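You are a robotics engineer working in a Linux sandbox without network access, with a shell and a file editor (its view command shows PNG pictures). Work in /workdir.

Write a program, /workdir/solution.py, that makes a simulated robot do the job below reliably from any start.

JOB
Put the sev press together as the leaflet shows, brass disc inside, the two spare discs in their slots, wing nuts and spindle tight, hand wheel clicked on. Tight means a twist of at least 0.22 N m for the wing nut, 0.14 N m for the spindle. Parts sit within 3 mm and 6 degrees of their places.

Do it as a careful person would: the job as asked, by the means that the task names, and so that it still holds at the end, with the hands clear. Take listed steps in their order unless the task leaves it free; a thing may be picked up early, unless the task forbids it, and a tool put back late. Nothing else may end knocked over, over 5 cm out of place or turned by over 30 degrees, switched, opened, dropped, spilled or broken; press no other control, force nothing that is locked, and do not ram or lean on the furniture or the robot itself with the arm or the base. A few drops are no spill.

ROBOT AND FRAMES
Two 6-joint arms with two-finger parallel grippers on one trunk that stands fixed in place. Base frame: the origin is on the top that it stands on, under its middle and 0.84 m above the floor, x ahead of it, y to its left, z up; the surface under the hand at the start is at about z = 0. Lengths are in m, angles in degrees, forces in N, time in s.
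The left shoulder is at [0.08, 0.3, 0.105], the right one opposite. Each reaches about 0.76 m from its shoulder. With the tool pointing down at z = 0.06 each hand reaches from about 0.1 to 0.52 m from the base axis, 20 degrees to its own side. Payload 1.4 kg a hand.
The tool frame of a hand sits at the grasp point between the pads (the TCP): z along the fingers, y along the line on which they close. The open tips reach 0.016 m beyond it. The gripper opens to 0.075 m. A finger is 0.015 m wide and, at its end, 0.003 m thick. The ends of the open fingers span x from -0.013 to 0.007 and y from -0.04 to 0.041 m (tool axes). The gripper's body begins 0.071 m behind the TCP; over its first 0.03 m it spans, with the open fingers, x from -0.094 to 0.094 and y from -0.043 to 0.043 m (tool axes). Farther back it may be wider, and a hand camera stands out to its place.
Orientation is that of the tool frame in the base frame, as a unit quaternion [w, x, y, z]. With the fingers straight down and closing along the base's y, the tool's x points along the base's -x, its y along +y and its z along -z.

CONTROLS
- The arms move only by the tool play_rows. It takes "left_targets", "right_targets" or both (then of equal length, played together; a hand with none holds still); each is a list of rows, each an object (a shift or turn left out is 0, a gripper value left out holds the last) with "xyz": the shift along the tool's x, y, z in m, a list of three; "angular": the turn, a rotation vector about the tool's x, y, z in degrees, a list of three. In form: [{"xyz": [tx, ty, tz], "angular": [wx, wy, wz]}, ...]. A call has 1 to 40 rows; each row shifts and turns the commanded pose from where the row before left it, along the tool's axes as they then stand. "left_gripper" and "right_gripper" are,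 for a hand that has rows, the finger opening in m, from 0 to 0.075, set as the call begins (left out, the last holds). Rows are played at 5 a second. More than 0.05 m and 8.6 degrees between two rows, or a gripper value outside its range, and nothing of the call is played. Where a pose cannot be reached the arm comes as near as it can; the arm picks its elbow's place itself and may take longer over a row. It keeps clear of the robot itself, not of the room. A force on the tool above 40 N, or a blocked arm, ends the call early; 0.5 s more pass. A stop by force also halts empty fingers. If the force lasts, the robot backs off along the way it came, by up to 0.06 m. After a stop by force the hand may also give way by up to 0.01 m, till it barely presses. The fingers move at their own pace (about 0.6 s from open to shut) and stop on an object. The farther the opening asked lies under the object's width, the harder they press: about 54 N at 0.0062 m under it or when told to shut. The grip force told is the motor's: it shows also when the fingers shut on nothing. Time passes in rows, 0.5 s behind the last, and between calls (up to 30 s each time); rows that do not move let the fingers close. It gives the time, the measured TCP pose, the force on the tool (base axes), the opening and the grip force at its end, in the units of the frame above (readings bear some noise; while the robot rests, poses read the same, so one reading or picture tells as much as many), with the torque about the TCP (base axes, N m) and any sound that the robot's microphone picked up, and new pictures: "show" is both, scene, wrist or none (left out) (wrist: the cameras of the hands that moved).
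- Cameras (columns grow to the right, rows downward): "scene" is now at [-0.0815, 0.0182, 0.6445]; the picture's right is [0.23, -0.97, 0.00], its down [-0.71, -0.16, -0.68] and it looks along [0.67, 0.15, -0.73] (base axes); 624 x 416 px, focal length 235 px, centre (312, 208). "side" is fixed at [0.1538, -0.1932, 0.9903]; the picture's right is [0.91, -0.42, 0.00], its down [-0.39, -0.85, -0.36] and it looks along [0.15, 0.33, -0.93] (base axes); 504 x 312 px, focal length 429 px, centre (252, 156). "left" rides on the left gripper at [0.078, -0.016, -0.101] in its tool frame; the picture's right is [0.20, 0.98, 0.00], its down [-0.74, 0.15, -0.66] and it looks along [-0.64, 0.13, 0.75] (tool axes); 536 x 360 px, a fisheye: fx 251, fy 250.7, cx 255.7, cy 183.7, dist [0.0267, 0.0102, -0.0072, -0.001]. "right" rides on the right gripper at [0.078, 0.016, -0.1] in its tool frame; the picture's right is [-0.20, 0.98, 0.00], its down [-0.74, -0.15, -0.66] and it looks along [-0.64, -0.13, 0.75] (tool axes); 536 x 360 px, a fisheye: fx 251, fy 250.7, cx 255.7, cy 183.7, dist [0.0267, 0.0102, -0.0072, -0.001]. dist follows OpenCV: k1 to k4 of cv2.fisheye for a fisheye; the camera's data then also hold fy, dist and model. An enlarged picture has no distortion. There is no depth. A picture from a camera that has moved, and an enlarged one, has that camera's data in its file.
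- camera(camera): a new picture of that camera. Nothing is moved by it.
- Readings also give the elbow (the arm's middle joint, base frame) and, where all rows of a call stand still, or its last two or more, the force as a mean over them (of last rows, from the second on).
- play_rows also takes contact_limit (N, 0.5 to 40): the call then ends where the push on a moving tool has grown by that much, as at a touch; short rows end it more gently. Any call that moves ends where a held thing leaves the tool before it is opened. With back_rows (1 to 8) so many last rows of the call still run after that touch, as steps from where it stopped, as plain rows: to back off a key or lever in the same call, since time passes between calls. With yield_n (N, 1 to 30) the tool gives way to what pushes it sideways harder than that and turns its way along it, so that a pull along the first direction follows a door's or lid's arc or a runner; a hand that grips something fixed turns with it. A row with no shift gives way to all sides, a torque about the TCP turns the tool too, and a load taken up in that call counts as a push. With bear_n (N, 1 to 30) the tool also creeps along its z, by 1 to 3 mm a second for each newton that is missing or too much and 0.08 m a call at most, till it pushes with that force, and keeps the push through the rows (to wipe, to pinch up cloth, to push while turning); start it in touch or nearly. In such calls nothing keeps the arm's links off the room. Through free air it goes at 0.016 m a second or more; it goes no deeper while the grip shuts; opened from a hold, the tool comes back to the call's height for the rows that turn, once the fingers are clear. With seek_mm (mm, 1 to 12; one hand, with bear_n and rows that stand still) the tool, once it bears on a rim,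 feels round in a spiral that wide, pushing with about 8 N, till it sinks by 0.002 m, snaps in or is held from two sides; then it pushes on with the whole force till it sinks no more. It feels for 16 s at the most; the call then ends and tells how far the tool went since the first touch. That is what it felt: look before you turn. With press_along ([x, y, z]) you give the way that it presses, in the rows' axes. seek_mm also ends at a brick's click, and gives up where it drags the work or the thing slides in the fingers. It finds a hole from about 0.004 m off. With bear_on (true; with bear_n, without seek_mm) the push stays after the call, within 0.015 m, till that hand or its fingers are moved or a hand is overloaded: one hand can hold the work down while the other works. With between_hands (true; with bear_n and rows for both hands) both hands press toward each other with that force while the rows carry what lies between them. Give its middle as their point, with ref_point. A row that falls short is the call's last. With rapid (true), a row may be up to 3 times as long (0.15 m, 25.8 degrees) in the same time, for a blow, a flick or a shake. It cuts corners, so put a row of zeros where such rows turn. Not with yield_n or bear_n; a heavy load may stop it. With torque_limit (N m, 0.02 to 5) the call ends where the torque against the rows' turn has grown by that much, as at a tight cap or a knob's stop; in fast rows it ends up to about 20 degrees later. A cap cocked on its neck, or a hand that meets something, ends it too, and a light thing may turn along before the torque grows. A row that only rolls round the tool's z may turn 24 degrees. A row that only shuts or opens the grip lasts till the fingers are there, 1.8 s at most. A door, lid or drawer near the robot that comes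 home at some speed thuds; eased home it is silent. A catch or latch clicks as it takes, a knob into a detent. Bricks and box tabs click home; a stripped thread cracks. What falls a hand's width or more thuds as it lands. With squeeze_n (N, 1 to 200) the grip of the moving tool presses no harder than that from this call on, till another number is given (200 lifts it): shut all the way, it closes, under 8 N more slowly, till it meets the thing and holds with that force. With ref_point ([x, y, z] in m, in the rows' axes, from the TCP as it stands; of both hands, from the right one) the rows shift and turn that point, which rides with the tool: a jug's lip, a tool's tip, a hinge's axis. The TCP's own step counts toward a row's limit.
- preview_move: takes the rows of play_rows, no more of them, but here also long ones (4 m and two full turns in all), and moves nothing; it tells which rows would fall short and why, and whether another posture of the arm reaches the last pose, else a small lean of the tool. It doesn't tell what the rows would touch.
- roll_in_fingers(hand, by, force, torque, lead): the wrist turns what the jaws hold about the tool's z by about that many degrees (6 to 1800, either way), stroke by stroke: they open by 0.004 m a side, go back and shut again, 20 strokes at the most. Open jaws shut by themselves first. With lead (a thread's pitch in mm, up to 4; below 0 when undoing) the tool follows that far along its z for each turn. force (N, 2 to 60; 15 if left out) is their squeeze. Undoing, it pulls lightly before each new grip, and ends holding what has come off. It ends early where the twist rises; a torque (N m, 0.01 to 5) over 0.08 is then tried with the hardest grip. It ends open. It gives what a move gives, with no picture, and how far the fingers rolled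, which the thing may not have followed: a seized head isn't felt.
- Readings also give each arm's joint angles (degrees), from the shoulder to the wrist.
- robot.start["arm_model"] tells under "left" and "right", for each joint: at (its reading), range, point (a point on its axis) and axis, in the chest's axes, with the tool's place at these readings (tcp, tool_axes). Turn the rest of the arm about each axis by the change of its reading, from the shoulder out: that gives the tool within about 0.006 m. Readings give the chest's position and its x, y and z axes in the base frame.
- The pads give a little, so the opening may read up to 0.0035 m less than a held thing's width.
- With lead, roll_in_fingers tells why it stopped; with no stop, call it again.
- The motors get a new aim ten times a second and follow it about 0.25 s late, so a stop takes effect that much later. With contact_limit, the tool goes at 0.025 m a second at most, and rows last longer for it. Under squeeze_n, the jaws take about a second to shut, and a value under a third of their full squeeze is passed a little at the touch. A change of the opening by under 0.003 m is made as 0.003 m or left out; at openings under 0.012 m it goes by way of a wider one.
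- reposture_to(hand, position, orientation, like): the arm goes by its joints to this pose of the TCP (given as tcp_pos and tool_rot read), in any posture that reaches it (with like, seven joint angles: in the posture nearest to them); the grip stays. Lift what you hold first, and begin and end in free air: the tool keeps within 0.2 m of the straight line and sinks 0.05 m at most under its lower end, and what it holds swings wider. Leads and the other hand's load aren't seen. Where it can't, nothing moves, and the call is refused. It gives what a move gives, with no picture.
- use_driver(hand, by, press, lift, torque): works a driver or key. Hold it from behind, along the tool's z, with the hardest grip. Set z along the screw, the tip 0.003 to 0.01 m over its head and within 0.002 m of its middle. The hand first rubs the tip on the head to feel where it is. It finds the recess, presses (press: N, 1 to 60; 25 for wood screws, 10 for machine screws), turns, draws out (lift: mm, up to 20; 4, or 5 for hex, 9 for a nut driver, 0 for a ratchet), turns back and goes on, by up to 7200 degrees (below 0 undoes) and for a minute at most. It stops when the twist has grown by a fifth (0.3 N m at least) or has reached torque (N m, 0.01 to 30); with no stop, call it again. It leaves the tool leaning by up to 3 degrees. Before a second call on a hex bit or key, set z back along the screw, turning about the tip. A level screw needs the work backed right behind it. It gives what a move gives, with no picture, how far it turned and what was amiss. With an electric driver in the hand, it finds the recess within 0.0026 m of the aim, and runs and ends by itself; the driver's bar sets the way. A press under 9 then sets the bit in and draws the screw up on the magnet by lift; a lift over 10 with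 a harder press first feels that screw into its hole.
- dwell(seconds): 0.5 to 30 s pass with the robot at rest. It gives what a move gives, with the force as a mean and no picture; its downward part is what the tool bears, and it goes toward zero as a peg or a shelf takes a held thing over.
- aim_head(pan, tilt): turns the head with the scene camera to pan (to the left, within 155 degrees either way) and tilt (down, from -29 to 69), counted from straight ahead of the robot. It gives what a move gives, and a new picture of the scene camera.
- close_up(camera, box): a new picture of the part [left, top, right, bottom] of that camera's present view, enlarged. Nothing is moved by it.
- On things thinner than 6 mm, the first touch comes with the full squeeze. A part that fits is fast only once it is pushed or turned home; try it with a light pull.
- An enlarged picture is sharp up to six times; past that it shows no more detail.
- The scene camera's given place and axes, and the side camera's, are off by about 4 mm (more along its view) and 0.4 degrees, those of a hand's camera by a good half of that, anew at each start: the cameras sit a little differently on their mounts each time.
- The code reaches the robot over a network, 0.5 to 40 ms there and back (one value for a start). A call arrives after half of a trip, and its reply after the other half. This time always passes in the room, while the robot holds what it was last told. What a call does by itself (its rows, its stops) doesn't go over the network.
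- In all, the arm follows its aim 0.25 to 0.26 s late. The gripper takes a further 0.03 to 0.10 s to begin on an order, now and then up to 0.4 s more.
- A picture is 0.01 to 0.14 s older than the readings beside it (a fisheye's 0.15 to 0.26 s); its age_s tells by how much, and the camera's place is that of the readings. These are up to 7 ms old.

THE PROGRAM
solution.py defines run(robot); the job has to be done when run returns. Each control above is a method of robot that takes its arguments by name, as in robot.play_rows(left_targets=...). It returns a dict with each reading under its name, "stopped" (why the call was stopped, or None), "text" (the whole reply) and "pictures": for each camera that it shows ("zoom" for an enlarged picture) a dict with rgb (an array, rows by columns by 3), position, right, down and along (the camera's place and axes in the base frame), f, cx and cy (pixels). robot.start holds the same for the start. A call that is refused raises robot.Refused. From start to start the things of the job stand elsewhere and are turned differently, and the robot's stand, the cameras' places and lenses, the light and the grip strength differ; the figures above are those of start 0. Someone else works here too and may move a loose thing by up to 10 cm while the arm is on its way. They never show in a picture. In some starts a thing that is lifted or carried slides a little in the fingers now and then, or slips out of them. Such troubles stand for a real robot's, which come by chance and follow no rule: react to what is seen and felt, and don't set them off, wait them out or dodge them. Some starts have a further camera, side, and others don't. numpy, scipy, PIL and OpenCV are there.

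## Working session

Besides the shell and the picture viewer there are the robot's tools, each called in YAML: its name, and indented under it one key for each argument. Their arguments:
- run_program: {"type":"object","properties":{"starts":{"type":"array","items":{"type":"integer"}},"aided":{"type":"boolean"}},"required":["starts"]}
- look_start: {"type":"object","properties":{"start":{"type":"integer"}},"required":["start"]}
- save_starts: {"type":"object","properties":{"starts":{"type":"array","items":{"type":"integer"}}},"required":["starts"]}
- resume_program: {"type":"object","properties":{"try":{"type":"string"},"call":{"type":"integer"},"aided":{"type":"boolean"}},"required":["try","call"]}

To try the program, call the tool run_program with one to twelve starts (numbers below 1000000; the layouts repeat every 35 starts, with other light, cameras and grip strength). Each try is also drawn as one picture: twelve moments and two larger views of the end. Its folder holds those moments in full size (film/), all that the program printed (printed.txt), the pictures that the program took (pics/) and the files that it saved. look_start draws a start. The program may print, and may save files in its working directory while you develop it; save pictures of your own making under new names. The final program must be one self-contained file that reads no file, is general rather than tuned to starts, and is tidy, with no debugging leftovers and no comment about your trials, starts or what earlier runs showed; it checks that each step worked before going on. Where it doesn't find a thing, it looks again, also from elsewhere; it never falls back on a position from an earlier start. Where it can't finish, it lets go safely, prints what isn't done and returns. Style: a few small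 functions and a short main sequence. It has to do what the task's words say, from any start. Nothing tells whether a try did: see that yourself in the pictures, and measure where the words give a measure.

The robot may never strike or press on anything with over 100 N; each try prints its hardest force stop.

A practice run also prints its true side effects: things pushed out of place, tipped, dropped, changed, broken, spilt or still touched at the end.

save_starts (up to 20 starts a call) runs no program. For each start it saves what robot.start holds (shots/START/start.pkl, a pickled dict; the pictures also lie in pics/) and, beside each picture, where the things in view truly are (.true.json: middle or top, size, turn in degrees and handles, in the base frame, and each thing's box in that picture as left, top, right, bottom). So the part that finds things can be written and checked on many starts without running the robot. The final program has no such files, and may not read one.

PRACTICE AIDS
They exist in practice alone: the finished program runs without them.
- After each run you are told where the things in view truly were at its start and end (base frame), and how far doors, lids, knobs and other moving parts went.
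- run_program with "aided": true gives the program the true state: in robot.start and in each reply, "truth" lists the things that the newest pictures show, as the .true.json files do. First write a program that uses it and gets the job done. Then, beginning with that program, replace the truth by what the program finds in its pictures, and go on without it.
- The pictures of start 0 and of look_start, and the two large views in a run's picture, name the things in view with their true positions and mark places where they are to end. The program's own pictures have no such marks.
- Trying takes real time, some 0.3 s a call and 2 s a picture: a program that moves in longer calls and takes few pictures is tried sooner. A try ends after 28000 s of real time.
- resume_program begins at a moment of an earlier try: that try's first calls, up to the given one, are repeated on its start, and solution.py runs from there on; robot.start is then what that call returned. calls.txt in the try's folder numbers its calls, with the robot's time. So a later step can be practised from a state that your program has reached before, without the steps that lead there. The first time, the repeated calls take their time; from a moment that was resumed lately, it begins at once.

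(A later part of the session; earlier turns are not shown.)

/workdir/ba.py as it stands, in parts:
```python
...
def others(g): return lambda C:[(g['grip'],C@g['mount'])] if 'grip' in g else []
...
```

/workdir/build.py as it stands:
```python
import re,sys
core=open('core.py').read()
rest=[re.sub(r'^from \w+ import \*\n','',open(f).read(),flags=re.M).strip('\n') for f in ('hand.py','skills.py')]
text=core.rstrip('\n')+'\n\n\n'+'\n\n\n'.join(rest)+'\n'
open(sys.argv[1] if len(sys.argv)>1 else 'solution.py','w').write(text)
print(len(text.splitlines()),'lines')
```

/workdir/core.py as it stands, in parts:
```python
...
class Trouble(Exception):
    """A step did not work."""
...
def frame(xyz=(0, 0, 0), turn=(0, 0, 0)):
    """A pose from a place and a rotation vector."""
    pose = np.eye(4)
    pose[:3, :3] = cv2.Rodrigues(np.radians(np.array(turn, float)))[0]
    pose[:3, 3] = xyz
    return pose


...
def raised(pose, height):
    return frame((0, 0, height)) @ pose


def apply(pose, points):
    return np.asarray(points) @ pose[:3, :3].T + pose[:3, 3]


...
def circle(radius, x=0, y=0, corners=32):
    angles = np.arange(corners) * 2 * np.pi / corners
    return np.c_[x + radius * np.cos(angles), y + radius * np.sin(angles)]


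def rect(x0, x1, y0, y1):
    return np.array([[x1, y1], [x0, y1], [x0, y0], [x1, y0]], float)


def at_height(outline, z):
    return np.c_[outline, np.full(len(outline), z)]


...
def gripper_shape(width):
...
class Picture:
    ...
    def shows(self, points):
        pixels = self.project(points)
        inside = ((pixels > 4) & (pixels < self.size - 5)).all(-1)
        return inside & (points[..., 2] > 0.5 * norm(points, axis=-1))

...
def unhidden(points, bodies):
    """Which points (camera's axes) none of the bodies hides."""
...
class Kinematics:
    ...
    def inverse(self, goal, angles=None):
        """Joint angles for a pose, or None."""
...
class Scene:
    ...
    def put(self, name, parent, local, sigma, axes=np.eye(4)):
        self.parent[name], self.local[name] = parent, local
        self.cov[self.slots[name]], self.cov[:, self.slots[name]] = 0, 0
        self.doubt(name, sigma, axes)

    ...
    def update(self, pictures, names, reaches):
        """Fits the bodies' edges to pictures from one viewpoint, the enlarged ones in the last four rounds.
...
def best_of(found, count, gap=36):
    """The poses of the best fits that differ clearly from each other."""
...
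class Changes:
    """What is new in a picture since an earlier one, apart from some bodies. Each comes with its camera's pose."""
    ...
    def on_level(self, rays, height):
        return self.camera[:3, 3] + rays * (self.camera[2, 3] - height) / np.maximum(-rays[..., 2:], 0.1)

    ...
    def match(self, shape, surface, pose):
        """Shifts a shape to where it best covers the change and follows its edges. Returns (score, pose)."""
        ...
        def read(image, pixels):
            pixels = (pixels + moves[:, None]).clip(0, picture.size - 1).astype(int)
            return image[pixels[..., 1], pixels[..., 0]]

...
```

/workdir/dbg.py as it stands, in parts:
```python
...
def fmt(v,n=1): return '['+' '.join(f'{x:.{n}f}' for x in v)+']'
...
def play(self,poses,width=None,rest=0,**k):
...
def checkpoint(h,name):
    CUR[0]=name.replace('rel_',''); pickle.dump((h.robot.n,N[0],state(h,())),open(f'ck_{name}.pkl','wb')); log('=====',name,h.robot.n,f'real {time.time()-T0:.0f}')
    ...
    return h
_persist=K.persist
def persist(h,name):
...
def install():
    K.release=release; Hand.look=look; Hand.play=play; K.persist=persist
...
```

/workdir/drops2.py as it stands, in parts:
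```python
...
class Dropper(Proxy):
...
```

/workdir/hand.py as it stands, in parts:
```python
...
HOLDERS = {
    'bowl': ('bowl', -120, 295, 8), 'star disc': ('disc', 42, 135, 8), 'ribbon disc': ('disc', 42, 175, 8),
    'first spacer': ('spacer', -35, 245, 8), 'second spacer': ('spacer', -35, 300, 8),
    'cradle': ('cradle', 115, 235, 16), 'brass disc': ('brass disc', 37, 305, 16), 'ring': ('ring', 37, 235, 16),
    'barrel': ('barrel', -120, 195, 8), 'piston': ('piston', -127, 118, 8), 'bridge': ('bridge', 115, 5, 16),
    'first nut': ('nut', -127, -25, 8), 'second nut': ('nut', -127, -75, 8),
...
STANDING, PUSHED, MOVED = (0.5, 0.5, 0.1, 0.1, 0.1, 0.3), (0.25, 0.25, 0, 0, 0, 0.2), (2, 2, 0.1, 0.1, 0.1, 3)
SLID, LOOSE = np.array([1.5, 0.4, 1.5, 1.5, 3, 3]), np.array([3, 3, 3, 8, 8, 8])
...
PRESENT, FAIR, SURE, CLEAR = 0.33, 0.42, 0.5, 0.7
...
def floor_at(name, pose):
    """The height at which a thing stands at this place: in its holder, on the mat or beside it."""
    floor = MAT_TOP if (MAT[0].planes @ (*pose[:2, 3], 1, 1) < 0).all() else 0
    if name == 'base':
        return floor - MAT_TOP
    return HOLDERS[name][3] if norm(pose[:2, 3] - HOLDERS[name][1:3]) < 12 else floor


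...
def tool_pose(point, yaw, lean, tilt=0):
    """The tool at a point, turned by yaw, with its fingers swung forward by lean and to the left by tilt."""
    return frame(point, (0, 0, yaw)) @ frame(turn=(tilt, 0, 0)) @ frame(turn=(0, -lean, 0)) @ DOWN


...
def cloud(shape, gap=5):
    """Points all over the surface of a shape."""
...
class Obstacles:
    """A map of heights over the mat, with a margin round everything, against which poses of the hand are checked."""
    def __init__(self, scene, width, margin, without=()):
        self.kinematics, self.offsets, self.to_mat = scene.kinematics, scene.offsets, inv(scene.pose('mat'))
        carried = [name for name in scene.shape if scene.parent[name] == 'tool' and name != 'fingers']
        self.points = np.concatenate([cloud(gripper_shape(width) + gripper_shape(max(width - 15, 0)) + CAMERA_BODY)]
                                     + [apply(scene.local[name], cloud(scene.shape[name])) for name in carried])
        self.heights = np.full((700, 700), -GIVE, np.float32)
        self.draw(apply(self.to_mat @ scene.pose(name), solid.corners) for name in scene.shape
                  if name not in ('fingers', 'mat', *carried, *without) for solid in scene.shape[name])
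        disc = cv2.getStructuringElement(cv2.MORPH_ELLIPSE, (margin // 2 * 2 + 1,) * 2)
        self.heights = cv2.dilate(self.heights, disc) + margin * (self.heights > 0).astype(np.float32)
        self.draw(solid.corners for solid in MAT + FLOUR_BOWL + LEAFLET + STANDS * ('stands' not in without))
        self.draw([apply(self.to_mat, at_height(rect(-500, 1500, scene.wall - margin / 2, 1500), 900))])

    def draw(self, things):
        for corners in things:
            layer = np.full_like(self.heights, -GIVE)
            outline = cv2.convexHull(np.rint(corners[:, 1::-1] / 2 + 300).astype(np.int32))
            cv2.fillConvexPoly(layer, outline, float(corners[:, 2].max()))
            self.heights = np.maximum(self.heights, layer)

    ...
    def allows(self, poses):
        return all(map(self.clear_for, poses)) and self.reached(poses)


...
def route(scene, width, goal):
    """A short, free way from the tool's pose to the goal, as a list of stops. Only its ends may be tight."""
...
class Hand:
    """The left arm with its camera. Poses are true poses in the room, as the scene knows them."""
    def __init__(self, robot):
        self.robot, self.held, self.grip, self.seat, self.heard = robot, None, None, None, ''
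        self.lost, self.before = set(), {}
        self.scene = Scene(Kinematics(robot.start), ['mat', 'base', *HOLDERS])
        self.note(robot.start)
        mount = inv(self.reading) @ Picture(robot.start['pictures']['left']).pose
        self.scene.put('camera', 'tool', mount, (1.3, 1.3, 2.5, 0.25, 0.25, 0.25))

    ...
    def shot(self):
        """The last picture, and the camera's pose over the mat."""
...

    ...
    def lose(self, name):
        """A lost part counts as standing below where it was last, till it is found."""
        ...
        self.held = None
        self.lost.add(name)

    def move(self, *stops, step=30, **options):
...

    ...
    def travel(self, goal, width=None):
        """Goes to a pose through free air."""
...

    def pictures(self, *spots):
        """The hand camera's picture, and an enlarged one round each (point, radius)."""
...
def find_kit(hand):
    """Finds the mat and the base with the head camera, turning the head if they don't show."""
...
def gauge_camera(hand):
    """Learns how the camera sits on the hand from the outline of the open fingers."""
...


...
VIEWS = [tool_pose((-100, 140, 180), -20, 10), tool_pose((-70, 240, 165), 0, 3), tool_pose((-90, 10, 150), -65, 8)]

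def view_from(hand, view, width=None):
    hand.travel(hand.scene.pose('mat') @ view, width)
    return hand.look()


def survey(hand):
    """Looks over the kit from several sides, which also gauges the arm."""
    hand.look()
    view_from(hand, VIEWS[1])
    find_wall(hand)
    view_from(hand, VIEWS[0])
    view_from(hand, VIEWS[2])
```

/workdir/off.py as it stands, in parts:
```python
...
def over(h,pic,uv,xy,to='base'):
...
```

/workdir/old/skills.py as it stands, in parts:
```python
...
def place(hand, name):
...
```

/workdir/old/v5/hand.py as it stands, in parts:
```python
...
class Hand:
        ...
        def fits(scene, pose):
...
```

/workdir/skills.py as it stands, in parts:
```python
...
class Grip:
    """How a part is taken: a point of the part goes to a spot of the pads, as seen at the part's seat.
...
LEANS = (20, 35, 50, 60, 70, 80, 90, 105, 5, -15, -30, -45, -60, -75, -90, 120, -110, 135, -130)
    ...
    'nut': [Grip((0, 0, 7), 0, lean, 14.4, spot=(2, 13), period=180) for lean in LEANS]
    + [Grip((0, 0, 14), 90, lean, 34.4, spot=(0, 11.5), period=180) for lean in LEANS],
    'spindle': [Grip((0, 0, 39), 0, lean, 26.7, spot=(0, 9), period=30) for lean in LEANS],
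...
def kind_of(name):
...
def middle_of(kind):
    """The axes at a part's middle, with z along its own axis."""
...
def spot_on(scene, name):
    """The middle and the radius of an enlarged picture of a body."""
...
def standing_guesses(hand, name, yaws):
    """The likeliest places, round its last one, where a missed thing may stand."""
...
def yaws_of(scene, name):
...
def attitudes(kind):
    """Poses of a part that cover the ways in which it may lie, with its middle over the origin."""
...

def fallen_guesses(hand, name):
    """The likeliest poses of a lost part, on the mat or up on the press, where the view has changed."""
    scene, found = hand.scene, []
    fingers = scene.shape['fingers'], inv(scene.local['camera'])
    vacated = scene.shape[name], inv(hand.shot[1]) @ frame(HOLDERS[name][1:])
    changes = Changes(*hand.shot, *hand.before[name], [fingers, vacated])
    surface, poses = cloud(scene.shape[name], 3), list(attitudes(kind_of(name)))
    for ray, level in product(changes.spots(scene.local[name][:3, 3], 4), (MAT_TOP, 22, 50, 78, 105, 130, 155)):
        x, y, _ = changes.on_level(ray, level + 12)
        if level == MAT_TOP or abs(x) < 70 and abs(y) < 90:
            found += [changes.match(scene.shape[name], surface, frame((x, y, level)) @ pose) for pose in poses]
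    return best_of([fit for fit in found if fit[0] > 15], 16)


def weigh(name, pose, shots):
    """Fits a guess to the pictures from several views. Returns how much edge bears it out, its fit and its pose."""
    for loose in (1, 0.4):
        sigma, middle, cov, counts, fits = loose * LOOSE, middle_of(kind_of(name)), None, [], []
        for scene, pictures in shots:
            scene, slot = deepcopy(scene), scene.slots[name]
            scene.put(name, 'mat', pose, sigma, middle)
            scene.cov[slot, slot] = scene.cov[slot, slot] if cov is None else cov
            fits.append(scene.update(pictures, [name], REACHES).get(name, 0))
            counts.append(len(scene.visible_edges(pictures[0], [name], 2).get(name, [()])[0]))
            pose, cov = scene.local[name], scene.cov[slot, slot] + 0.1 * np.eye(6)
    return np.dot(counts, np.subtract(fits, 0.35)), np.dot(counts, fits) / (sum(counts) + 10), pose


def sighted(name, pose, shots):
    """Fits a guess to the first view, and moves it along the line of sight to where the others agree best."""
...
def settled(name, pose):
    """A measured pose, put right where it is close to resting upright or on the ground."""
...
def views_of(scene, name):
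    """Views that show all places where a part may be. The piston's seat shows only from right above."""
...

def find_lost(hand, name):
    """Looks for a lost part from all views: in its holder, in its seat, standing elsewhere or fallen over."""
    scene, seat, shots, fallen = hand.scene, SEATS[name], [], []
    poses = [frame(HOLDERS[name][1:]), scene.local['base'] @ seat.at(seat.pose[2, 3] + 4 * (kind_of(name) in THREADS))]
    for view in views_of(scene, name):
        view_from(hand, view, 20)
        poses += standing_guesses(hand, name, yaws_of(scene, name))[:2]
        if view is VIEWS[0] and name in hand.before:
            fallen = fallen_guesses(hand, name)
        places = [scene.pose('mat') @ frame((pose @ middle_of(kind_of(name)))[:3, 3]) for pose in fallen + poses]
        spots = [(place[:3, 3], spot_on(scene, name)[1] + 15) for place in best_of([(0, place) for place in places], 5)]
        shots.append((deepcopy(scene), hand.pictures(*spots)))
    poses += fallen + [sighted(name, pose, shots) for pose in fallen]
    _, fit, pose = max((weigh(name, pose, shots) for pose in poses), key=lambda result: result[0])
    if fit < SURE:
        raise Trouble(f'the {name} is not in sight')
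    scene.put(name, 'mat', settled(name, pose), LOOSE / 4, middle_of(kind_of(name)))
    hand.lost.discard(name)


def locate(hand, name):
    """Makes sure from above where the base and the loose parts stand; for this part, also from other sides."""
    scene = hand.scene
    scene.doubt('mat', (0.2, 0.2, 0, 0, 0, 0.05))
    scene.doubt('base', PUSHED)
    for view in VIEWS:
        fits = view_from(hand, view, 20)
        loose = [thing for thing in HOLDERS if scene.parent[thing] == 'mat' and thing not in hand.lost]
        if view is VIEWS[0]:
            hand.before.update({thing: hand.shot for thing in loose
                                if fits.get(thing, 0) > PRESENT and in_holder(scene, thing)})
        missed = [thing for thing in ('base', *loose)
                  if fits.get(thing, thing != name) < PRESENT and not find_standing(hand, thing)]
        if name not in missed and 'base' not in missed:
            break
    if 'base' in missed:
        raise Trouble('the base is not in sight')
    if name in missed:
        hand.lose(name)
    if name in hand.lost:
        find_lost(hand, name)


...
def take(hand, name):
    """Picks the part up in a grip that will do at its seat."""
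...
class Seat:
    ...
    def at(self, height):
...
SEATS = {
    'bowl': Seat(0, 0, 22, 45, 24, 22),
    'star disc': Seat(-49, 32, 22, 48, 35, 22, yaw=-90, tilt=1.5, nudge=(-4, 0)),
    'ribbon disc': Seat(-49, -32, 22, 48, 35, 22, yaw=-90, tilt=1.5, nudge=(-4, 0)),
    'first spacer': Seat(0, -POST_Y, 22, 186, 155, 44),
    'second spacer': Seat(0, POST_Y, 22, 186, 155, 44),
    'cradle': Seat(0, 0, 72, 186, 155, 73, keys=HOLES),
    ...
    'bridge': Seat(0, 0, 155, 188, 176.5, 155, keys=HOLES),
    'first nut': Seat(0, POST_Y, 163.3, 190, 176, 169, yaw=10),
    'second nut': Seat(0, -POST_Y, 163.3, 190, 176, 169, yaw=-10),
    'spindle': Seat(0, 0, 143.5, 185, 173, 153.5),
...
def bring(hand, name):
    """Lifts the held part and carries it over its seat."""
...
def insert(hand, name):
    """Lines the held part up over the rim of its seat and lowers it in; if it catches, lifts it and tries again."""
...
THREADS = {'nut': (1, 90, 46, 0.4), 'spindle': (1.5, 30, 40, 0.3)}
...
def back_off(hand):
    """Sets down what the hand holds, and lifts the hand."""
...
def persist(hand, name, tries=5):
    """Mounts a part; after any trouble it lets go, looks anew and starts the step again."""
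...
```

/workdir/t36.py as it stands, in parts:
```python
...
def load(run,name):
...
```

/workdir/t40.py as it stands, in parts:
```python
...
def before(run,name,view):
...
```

View /workdir/runs/042_start78/film.png

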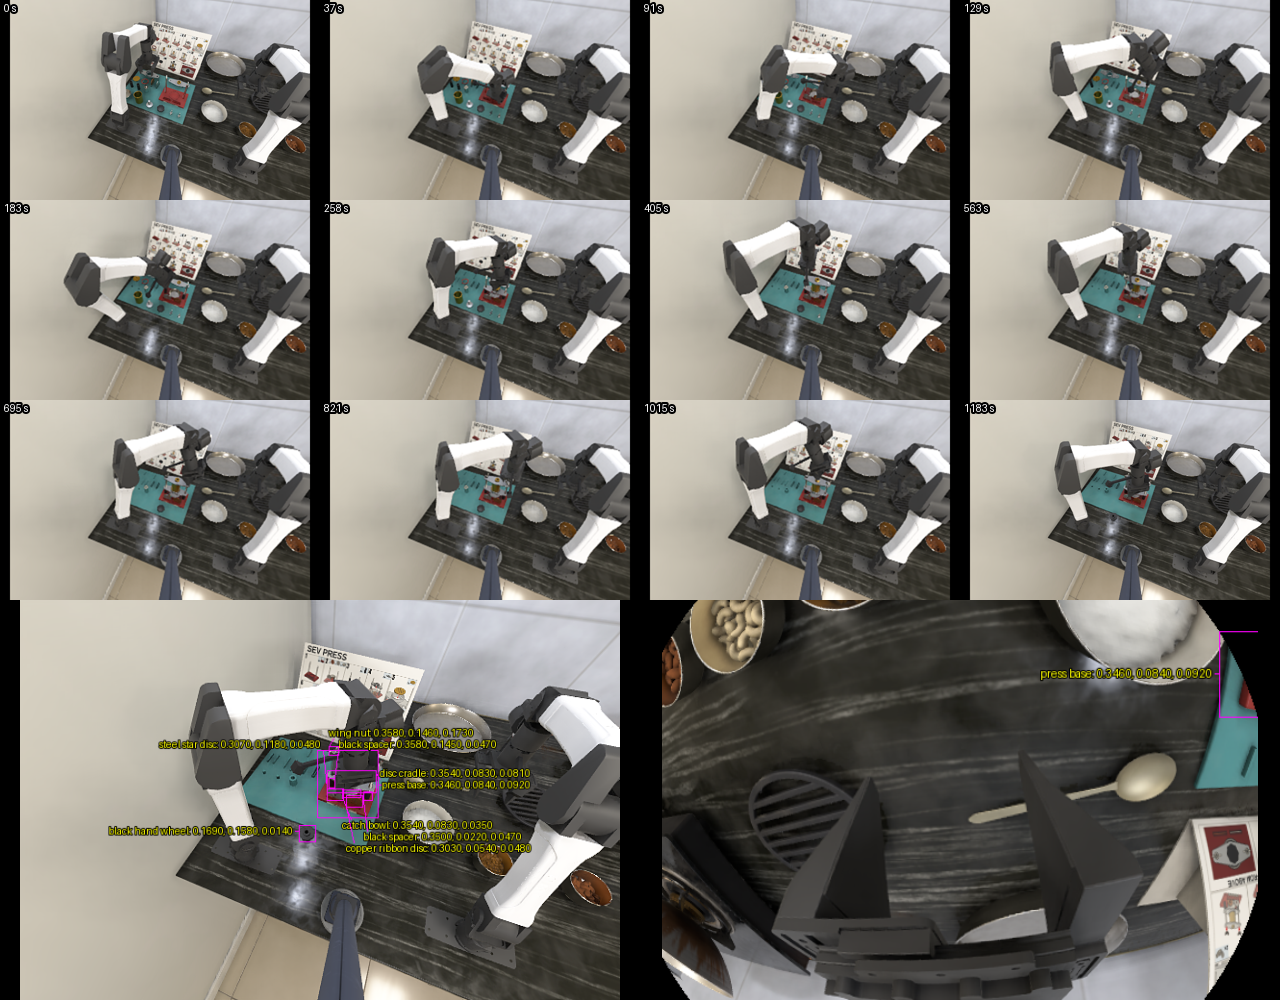

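View /workdir/runs/037_start5/film.png

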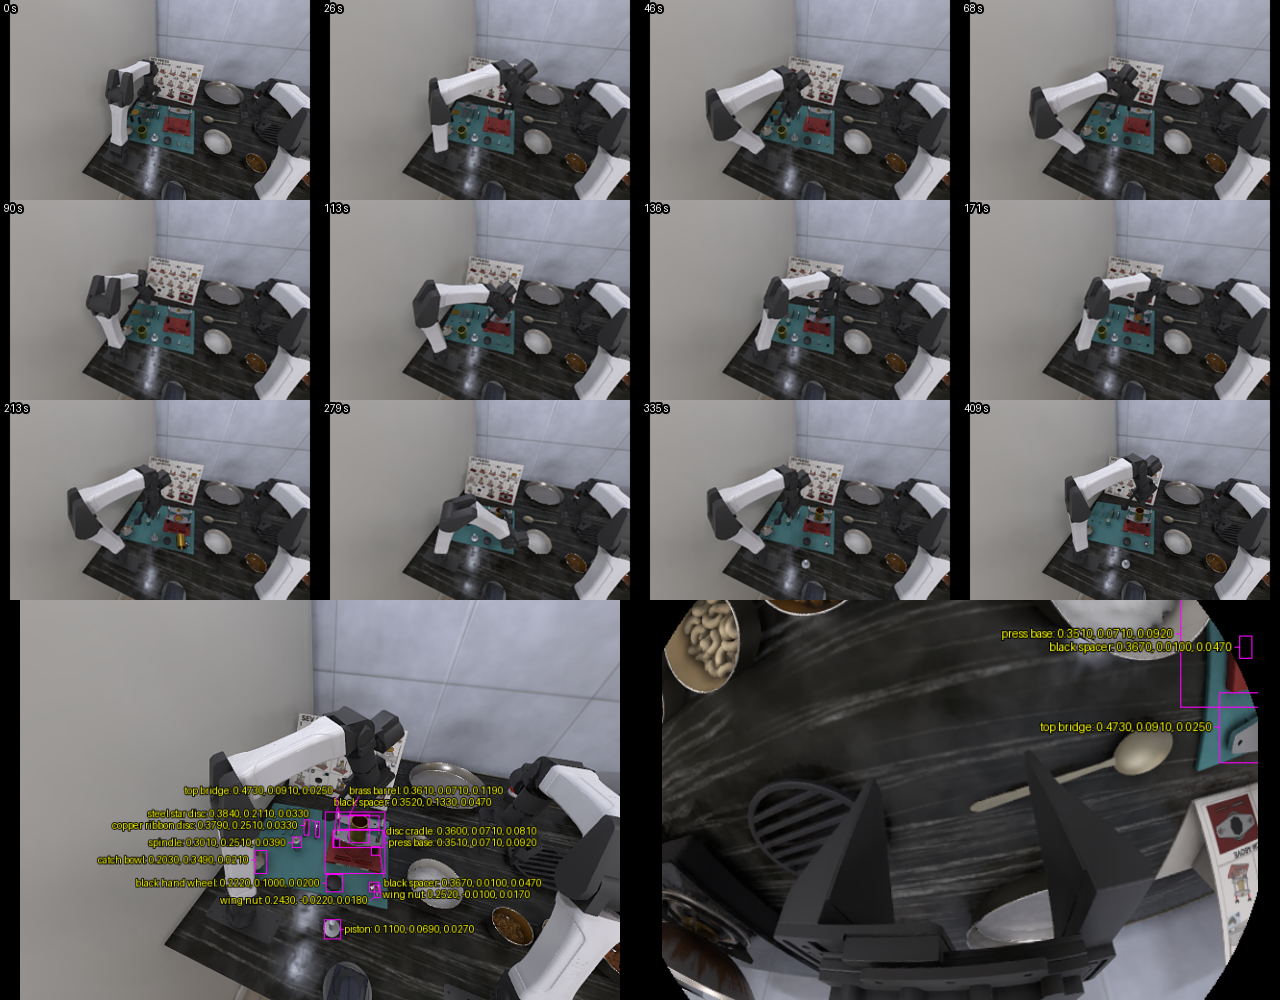

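View /workdir/runs/037_start8/film.png

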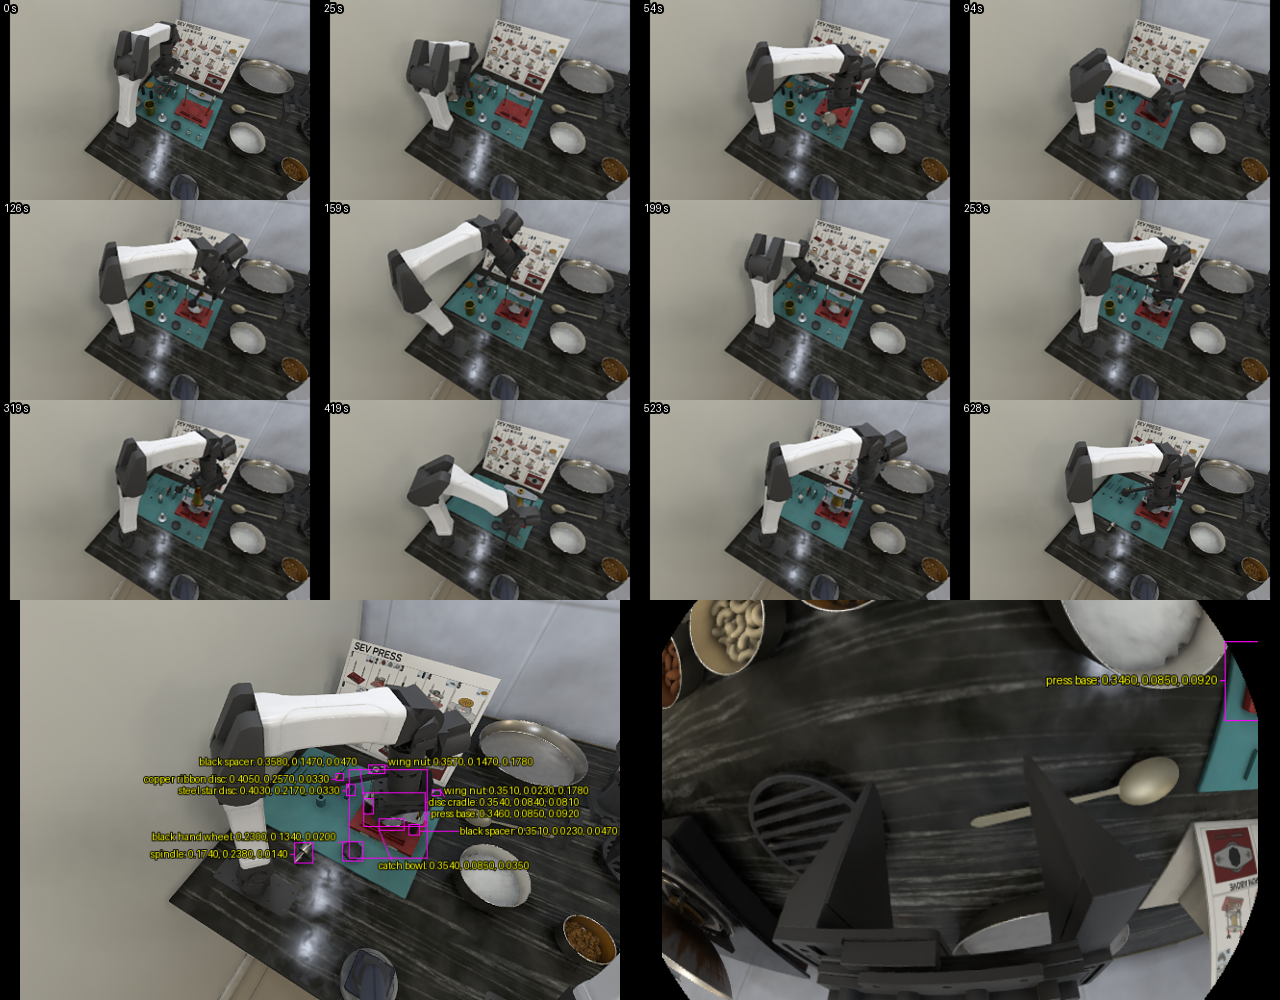

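```bash
cd /workdir && cp core.py old/core_v10.py && cp hand.py old/hand_v10.py && cp skills.py old/skills_v10.py && python build.py old/sol_v10.py
cat > t60.py <<'E'
from off import *
from skills import *
import pickle,time
def st(run,name):
    n,N,s=pickle.load(open(f'runs/{run}/ck_{name}.pkl','rb')); h=Hand.__new__(Hand); vars(h).update(pickle.loads(s)); return h
if __name__=='__main__':
  h=st('042_start78','wheel'); S=h.scene; K=S.kinematics
  print(K.points.round(0),K.range)
  pic=list(h.before.values())[0][0]
  S.shape['fingers']=gripper_shape(20)
  P=np.array([(x,y,15) for x in range(90,211,15) for y in range(-40,281,20) if np.hypot(x-60,y-300)>100])
  res=[]
  O=Obstacles(S,20,20)
  for x,y,z,yaw,lean in product((130,160,190,220),(100,140,180),(150,190,220),(-50,-70,-90,-110),(-20,-10,0,10)):
    T=tool_pose((x,y,z),yaw,lean)
    if not O.allows([T]): continue
    C=T@S.local['camera']; Q=apply(inv(C),P); ok=pic.shows(Q)&unhidden(Q,[(S.shape['fingers'],inv(S.local['camera']))])
    a=K.inverse(T)
    res.append((ok.mean(),x,y,z,yaw,lean,a.round(0),C[:3,3].round(0)))
  res.sort(key=lambda r:-r[0])
  for r in res[:25]: print(r)
E
timeout 550 python t60.py
```

```text
1618 lines
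[[ 60. 300.  64.]
 [ 80. 300. 105.]
 [195. 299. 343.]
 [447. 298. 351.]
 [484. 297. 275.]
 [444. 298. 241.]] [[-148.  173.]
 [ -88.  118.]
 [   2.  175.]
 [ -88.   88.]
 [   2.  178.]
 [-118.  118.]]
(np.float64(1.0), 160, 180, 150, -50, 0, array([ 50., -15., 112.,  83.,  90.,   0.]), array([ 96., 229., 252.]))
(np.float64(0.9926470588235294), 190, 180, 150, -50, 0, array([ 44., -11., 109.,  82.,  90.,  -6.]), array([126., 229., 252.]))
(np.float64(0.9779411764705882), 160, 140, 150, -50, 0, array([ 56.,  -8., 107.,  82.,  90.,   6.]), array([ 96., 189., 252.]))
(np.float64(0.9485294117647058), 130, 100, 150, -50, 0, array([ 67.,  -4., 103.,  81.,  90.,  17.]), array([ 66., 149., 252.]))
(np.float64(0.9485294117647058), 130, 140, 150, -50, 0, array([ 63., -12., 109.,  82.,  90.,  13.]), array([ 66., 189., 252.]))
(np.float64(0.9338235294117647), 220, 180, 150, -70, 0, array([ 43.,  -7., 106.,  82.,  90., -27.]), array([176., 248., 252.]))
(np.float64(0.9264705882352942), 130, 100, 150, -50, 10, array([ 69., -12., 109.,  74.,  93.,  19.]), array([ 55., 161., 237.]))
(np.float64(0.9264705882352942), 190, 180, 150, -70, 0, array([ 48., -12., 109.,  82.,  90., -22.]), array([146., 248., 252.]))
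(np.float64(0.9044117647058824), 160, 100, 150, -50, 0, array([ 61.,  -1., 100.,  81.,  90.,  11.]), array([ 96., 149., 252.]))
(np.float64(0.8970588235294118), 130, 100, 190, -50, 10, array([ 69., -11.,  98.,  83.,  93.,  19.]), array([ 55., 161., 277.]))
(np.float64(0.8970588235294118), 190, 140, 150, -50, 0, array([ 51.,  -5., 103.,  81.,  90.,   1.]), array([126., 189., 252.]))
(np.float64(0.8970588235294118), 220, 180, 150, -50, 0, array([ 39.,  -6., 105.,  81.,  90., -11.]), array([156., 229., 252.]))
(np.float64(0.875), 160, 140, 190, -50, 10, array([ 57., -16., 102.,  84.,  91.,   7.]), array([ 85., 201., 277.]))
(np.float64(0.8676470588235294), 190, 180, 190, -50, 10, array([ 43., -18., 104.,  84.,  89.,  -7.]), array([115., 241., 277.]))
(np.float64(0.8602941176470589), 130, 140, 150, -70, 0, array([ 67., -11., 109.,  82.,  90.,  -3.]), array([ 86., 208., 252.]))
(np.float64(0.8602941176470589), 160, 180, 150, -70, 0, array([ 55., -16., 113.,  83.,  90., -15.]), array([116., 248., 252.]))
(np.float64(0.8529411764705882), 220, 180, 150, -70, 10, array([ 39., -15., 111.,  76.,  85., -31.]), array([171., 263., 237.]))
(np.float64(0.8382352941176471), 220, 180, 150, -90, 10, array([ 40., -15., 111.,  78.,  82., -50.]), array([202., 275., 237.]))
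(np.float64(0.8308823529411765), 160, 140, 150, -70, 0, array([ 60.,  -9., 107.,  82.,  90., -10.]), array([116., 208., 252.]))
(np.float64(0.8235294117647058), 190, 140, 150, -70, 0, array([ 54.,  -5., 104.,  81.,  90., -16.]), array([146., 208., 252.]))
(np.float64(0.8235294117647058), 220, 180, 190, -70, 10, array([ 39., -13., 100.,  84.,  85., -31.]), array([171., 263., 277.]))
(np.float64(0.8161764705882353), 160, 100, 150, -50, 10, array([ 63., -10., 107.,  73.,  92.,  12.]), array([ 85., 161., 237.]))
(np.float64(0.8014705882352942), 130, 100, 150, -70, 0, array([ 71.,  -3., 102.,  81.,  90.,   1.]), array([ 86., 168., 252.]))
(np.float64(0.8014705882352942), 220, 140, 150, -70, 0, array([ 49.,  -1., 100.,  81.,  90., -21.]), array([176., 208., 252.]))
(np.float64(0.8014705882352942), 220, 180, 150, -90, 0, array([ 46.,  -9., 107.,  82.,  90., -44.]), array([202., 258., 252.]))
```

```bash
cd /workdir && python - <<'E'
import re
h=open('hand.py').read(); s=open('skills.py').read()
def sub(t,a,b):
    assert t.count(a)==1,(a,t.count(a)); return t.replace(a,b)
h=sub(h,"""        self.lost, self.before = set(), {}
""","""        self.lost, self.before, self.bare = set(), {}, None
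""")
h=sub(h,"""        self.draw([apply(self.to_mat, at_height(rect(-500, 1500, scene.wall - margin / 2, 1500), 900))])
""","""        wall, trunk = rect(-500, 1500, scene.wall - margin / 2, 1500), circle(40 + margin)
        self.draw(apply(self.to_mat, at_height(outline, 900)) for outline in (wall, trunk))
""")
h=sub(h,"""def view_from(hand, view, width=None):
""",'''def near_view(scene):
    """The view of the bare table between the mat and the robot, in the mat's axes like the others."""
    return inv(scene.pose('mat')) @ tool_pose((175, 160, 150), -50, 0)


def view_from(hand, view, width=None):
''')
h=sub(h,"""    view_from(hand, VIEWS[2])""","""    view_from(hand, VIEWS[2])
    with suppress(Trouble):
        view_from(hand, near_view(hand.scene), 20)
        hand.bare = hand.shot""")
s=sub(s,"""    + [Grip((0, 0, 14), 90, lean, 34.4, spot=(0, 11.5), period=180) for lean in LEANS],""",
"""    + [Grip((0, 0, 14), yaw, lean, 34.4, spot=(1, 9), period=180) for yaw in (90, 71, 109) for lean in LEANS],""")
a=s.index("def fallen_guesses"); b=s.index("def weigh")
s=s[:a]+'''def fallen_guesses(hand, name, earlier, mounted):
    """The likeliest poses of a lost part, on the ground or up on the press, where the view has changed.

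    The parts that were mounted since the earlier shot don't count as a change.
    """
    scene, found = hand.scene, []
    known = [(scene.shape[body], inv(scene.pose('camera')) @ scene.pose(body)) for body in ('fingers', *mounted)]
    vacated = [(scene.shape[part], inv(hand.shot[1]) @ frame(HOLDERS[part][1:])) for part in (name, *mounted)]
    changes = Changes(*hand.shot, *earlier, known + vacated)
    surface, poses = cloud(scene.shape[name], 3), list(attitudes(kind_of(name)))
    for ray in changes.spots(scene.local[name][:3, 3], 4):
        ground = floor_at(name, frame(changes.on_level(ray, 20)))
        for level in (ground, 22, 50, 78, 105, 130, 155):
            x, y, _ = changes.on_level(ray, level + 12)
            if level == ground or abs(x) < 70 and abs(y) < 90:
                found += [changes.match(scene.shape[name], surface, frame((x, y, level)) @ pose) for pose in poses]
    return best_of([fit for fit in found if fit[0] > 15], 16)


'''+s[b:]
a=s.index("def find_lost"); b=s.index("def locate")
s=s[:a]+'''def best_guess(hand, name, views, earlier, mounted=()):
    """Looks for a lost part in its holder, in its seat, standing elsewhere or fallen over. Returns (fit, pose)."""
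    scene, seat, shots, fallen = hand.scene, SEATS[name], [], []
    poses = [frame(HOLDERS[name][1:]), scene.local['base'] @ seat.at(seat.pose[2, 3] + 4 * (kind_of(name) in THREADS))]
    for view in views:
        view_from(hand, view, 20)
        poses += standing_guesses(hand, name, yaws_of(scene, name))[:2]
        if earlier and not shots:
            fallen = fallen_guesses(hand, name, earlier, mounted)
        places = [scene.pose('mat') @ frame((pose @ middle_of(kind_of(name)))[:3, 3]) for pose in fallen + poses]
        spots = [(place[:3, 3], spot_on(scene, name)[1] + 15) for place in best_of([(0, place) for place in places], 5)]
        shots.append((deepcopy(scene), hand.pictures(*spots)))
    poses += fallen + [sighted(name, pose, shots) for pose in fallen]
    return max((weigh(name, pose, shots) for pose in poses), key=lambda result: result[0])[1:]


def find_lost(hand, name):
    """Looks for a lost part over the mat, and then on the table before it."""
    scene = hand.scene
    fit, pose = best_guess(hand, name, views_of(scene, name), hand.before.get(name))
    if fit < SURE and hand.bare:
        mounted = [part for part in HOLDERS if scene.parent[part] == 'base']
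        fit, pose = best_guess(hand, name, [near_view(scene), frame((25, -35, 0)) @ near_view(scene)], hand.bare, mounted)
    if fit < SURE:
        raise Trouble(f'the {name} is not in sight')
    scene.put(name, 'mat', settled(name, pose), LOOSE / 4, middle_of(kind_of(name)))
    hand.lost.discard(name)


'''+s[b:]
open('hand.py','w').write(h); open('skills.py','w').write(s)
E
cat > t61.py <<'E'
from t60 import *
import os
for d in sorted(glob.glob('runs/04[02]_start*')):
    r=os.path.basename(d); h=st(r,'bowl'); S=h.scene; out=[]
    goals=[S.pose('mat')@near_view(S), S.pose('mat')@frame((25,-35,0))@near_view(S), S.pose('mat')@near_view(S), S.pose('mat')@VIEWS[0]]
    for g in goals:
        try:
            way=route(S,75,g); out.append(round(sum(map(apart,[S.pose('tool')]+way,way))))
            S.angles=S.kinematics.inverse(g@inv(S.local['tool']),S.angles)-S.offsets
        except Trouble as t: out.append(str(t))
    print(r,S.pose('mat')[:2,3].round(0),round(S.wall),out)
E
timeout 550 python t61.py; timeout 200 python t58.py | head -30
```

```text
040_start48 [350. 172.] 545 [120, 43, 43, 235]
040_start49 [387. 170.] 542 [150, 43, 43, 375]
040_start50 [343. 190.] 548 [119, 43, 43, 248]
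040_start51 [344. 192.] 552 [116, 43, 43, 250]
040_start52 [376. 130.] 496 [137, 43, 43, 213]
040_start53 [342. 134.] 499 [108, 43, 43, 198]
040_start54 [344.  61.] 448 [151, 43, 43, 149]
040_start55 [374. 168.] 545 [140, 43, 43, 243]
040_start56 [371. 109.] 496 [150, 43, 43, 200]
040_start57 [364. 159.] 547 [130, 43, 43, 230]
042_start70 [377.  83.] 444 [164, 43, 43, 187]
042_start71 [386. 166.] 544 [157, 43, 43, 250]
042_start72 [378. 176.] 550 [134, 43, 43, 247]
042_start73 [364.  58.] 437 [169, 43, 43, 163]
042_start74 [386.  79.] 447 [167, 43, 43, 187]
042_start75 [369.  77.] 448 [155, 43, 43, 170]
042_start76 [375. 169.] 549 [142, 43, 43, 245]
042_start77 [378. 120.] 497 [144, 43, 43, 205]
042_start78 [358.  83.] 446 [150, 43, 43, 175]
042_start79 [353.  66.] 448 [154, 43, 43, 155]
042_start80 [332. 182.] 553 [125, 43, 43, 241]
042_start81 [351. 129.] 502 [118, 43, 43, 197]
042_start81 middle [239.4 70.7 16.1] in mat [-113.8 -52.7 15.7] 
axes
 [[ 0.93 -0.31  0.21]
 [-0.2   0.05  0.98]
 [-0.32 -0.95 -0.02]] lowest 8.456505960270468 set()
1 free grips 0.585763692855835
   51 34.4 tool z [-0.05 -0.27 -0.96] y [ 0.98 -0.21  0.01] seat True
seatable [(0, 20), (1, 35), (2, 50), (3, 60), (4, 70), (5, 80), (6, 90), (9, -15), (10, -30), (11, -45), (12, -60), (13, -75), (19, 20), (20, 35), (21, 50), (22, 60), (23, 70), (24, 80), (25, 90), (29, -30), (30, -45), (31, -60), (32, -75), (38, 20), (39, 35), (40, 50), (41, 60), (42, 70), (43, 80), (44, 90), (47, -15), (48, -30), (49, -45), (50, -60), (51, -75), (57, 20), (58, 35), (59, 50), (60, 60), (61, 70), (62, 80), (63, 90), (66, -15), (67, -30), (68, -45), (69, -60), (70, -75)]
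042_start73 middle [324.6 62.8 20.0] in mat [-38.6 8.6 19.5] 
axes
 [[ 0.97 -0.2   0.11]
 [ 0.2   0.98  0.03]
 [-0.11 -0.01  0.99]] lowest 8.285254381107807 set()
0 free grips 0.25245165824890137
```

```bash
cd /workdir && python - <<'E'
s=open('skills.py').read()
a="""        fit, pose = best_guess(hand, name, [near_view(scene), frame((25, -35, 0)) @ near_view(scene)], hand.bare, mounted)
"""
b="""        views = [frame(shift) @ near_view(scene) for shift in ((0, 0, 0), (40, 10, 0))]
        fit, pose = best_guess(hand, name, views, hand.bare, mounted)
"""
assert a in s; open('skills.py','w').write(s.replace(a,b))
E
cat > drops3.py <<'E'
# practice only (aided): let parts go beside the mat or on the way, and let the program recover
import dbg, drops2
from drops2 import *
def drop_near(h,name,R):
    locate(h,name); take(h,name); h.move(raised(h.pose,45),step=12); S=h.scene
    for _ in range(50):
        p=(R.uniform(125,185),R.uniform(40,210),R.uniform(45,90))
        if inv(S.pose('mat'))[0]@(*p,1)>-175: continue
        try: h.travel(tool_pose((p[0],p[1],p[2]+h.grip.point[2]),np.degrees(np.arctan2(p[1]-300,p[0]-60))+R.uniform(-10,20),R.uniform(0,30))); break
        except Slip: return
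        except Trouble: pass
    h.held=None; h.play([],width=min(h.width+14,75),rest=5); h.lose(name); print('NEAR',name)
def truth(h,name):
    r=h.robot.r.camera(camera='scene'); h.robot.n+=1; key={'first nut':'nut','second nut':'nut','first spacer':'spacer','second spacer':'spacer'}.get(name,name)
    print('  true',[(np.round(np.array(t['centre'])*1000).astype(int).tolist(),t.get('tilt')) for t in r.get('truth',[]) if key in t['name']],'est',fmt((h.scene.pose(name)@middle_of(kind_of(name)))[:3,3],0))
def go(robot,plan):
    install(); K.find_lost=find_lost; K.grasp=grasp; K.twist=twist
    seed=int(os.getcwd().split('start')[-1]); R=np.random.default_rng(seed)
    h=Hand(Dropper(robot)); find_kit(h); gauge_camera(h); survey(h)
    for name,mode in plan(seed):
        checkpoint(h,name)
        try:
            if mode=='near': drop_near(h,name,R)
            else: h.robot.armed=(h,R)
            if 'nut' in name: K.persist.__globals__['_persist'](h,name,3)
            else:
                try: locate(h,name)
                finally: truth(h,name)
                take(h,name); h.move(raised(h.pose,45),step=12)
                bring(h,name); print('OK',name,f'fit {h.fits.get(name,0):.2f}')
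                h.travel(tool_pose((330,-40,150),-50,20)); h.held=None; h.play([],width=75,rest=5); h.scene.put(name,'mat',frame((0,-250,0)),STANDING); h.lost.add(name)
        except Enough: print('OK',name)
        except (Trouble,robot.Refused) as t:
            print('FAILED',name,t); truth(h,name); back_off(h)
            if h.held: return
E
cat > solution.py <<'E'
import sys; sys.path.insert(0,'/workdir')
def run(robot):
    import drops3
    rest=['piston','wheel','spindle','barrel','first spacer']
    drops3.go(robot,lambda s:[('first nut','carry'),('second nut','carry' if s%2 else 'near'),(rest[s%5],'near'),(rest[(s+2)%5],'near')])
E
python -c "import drops3"
```

```text
(no output)
```

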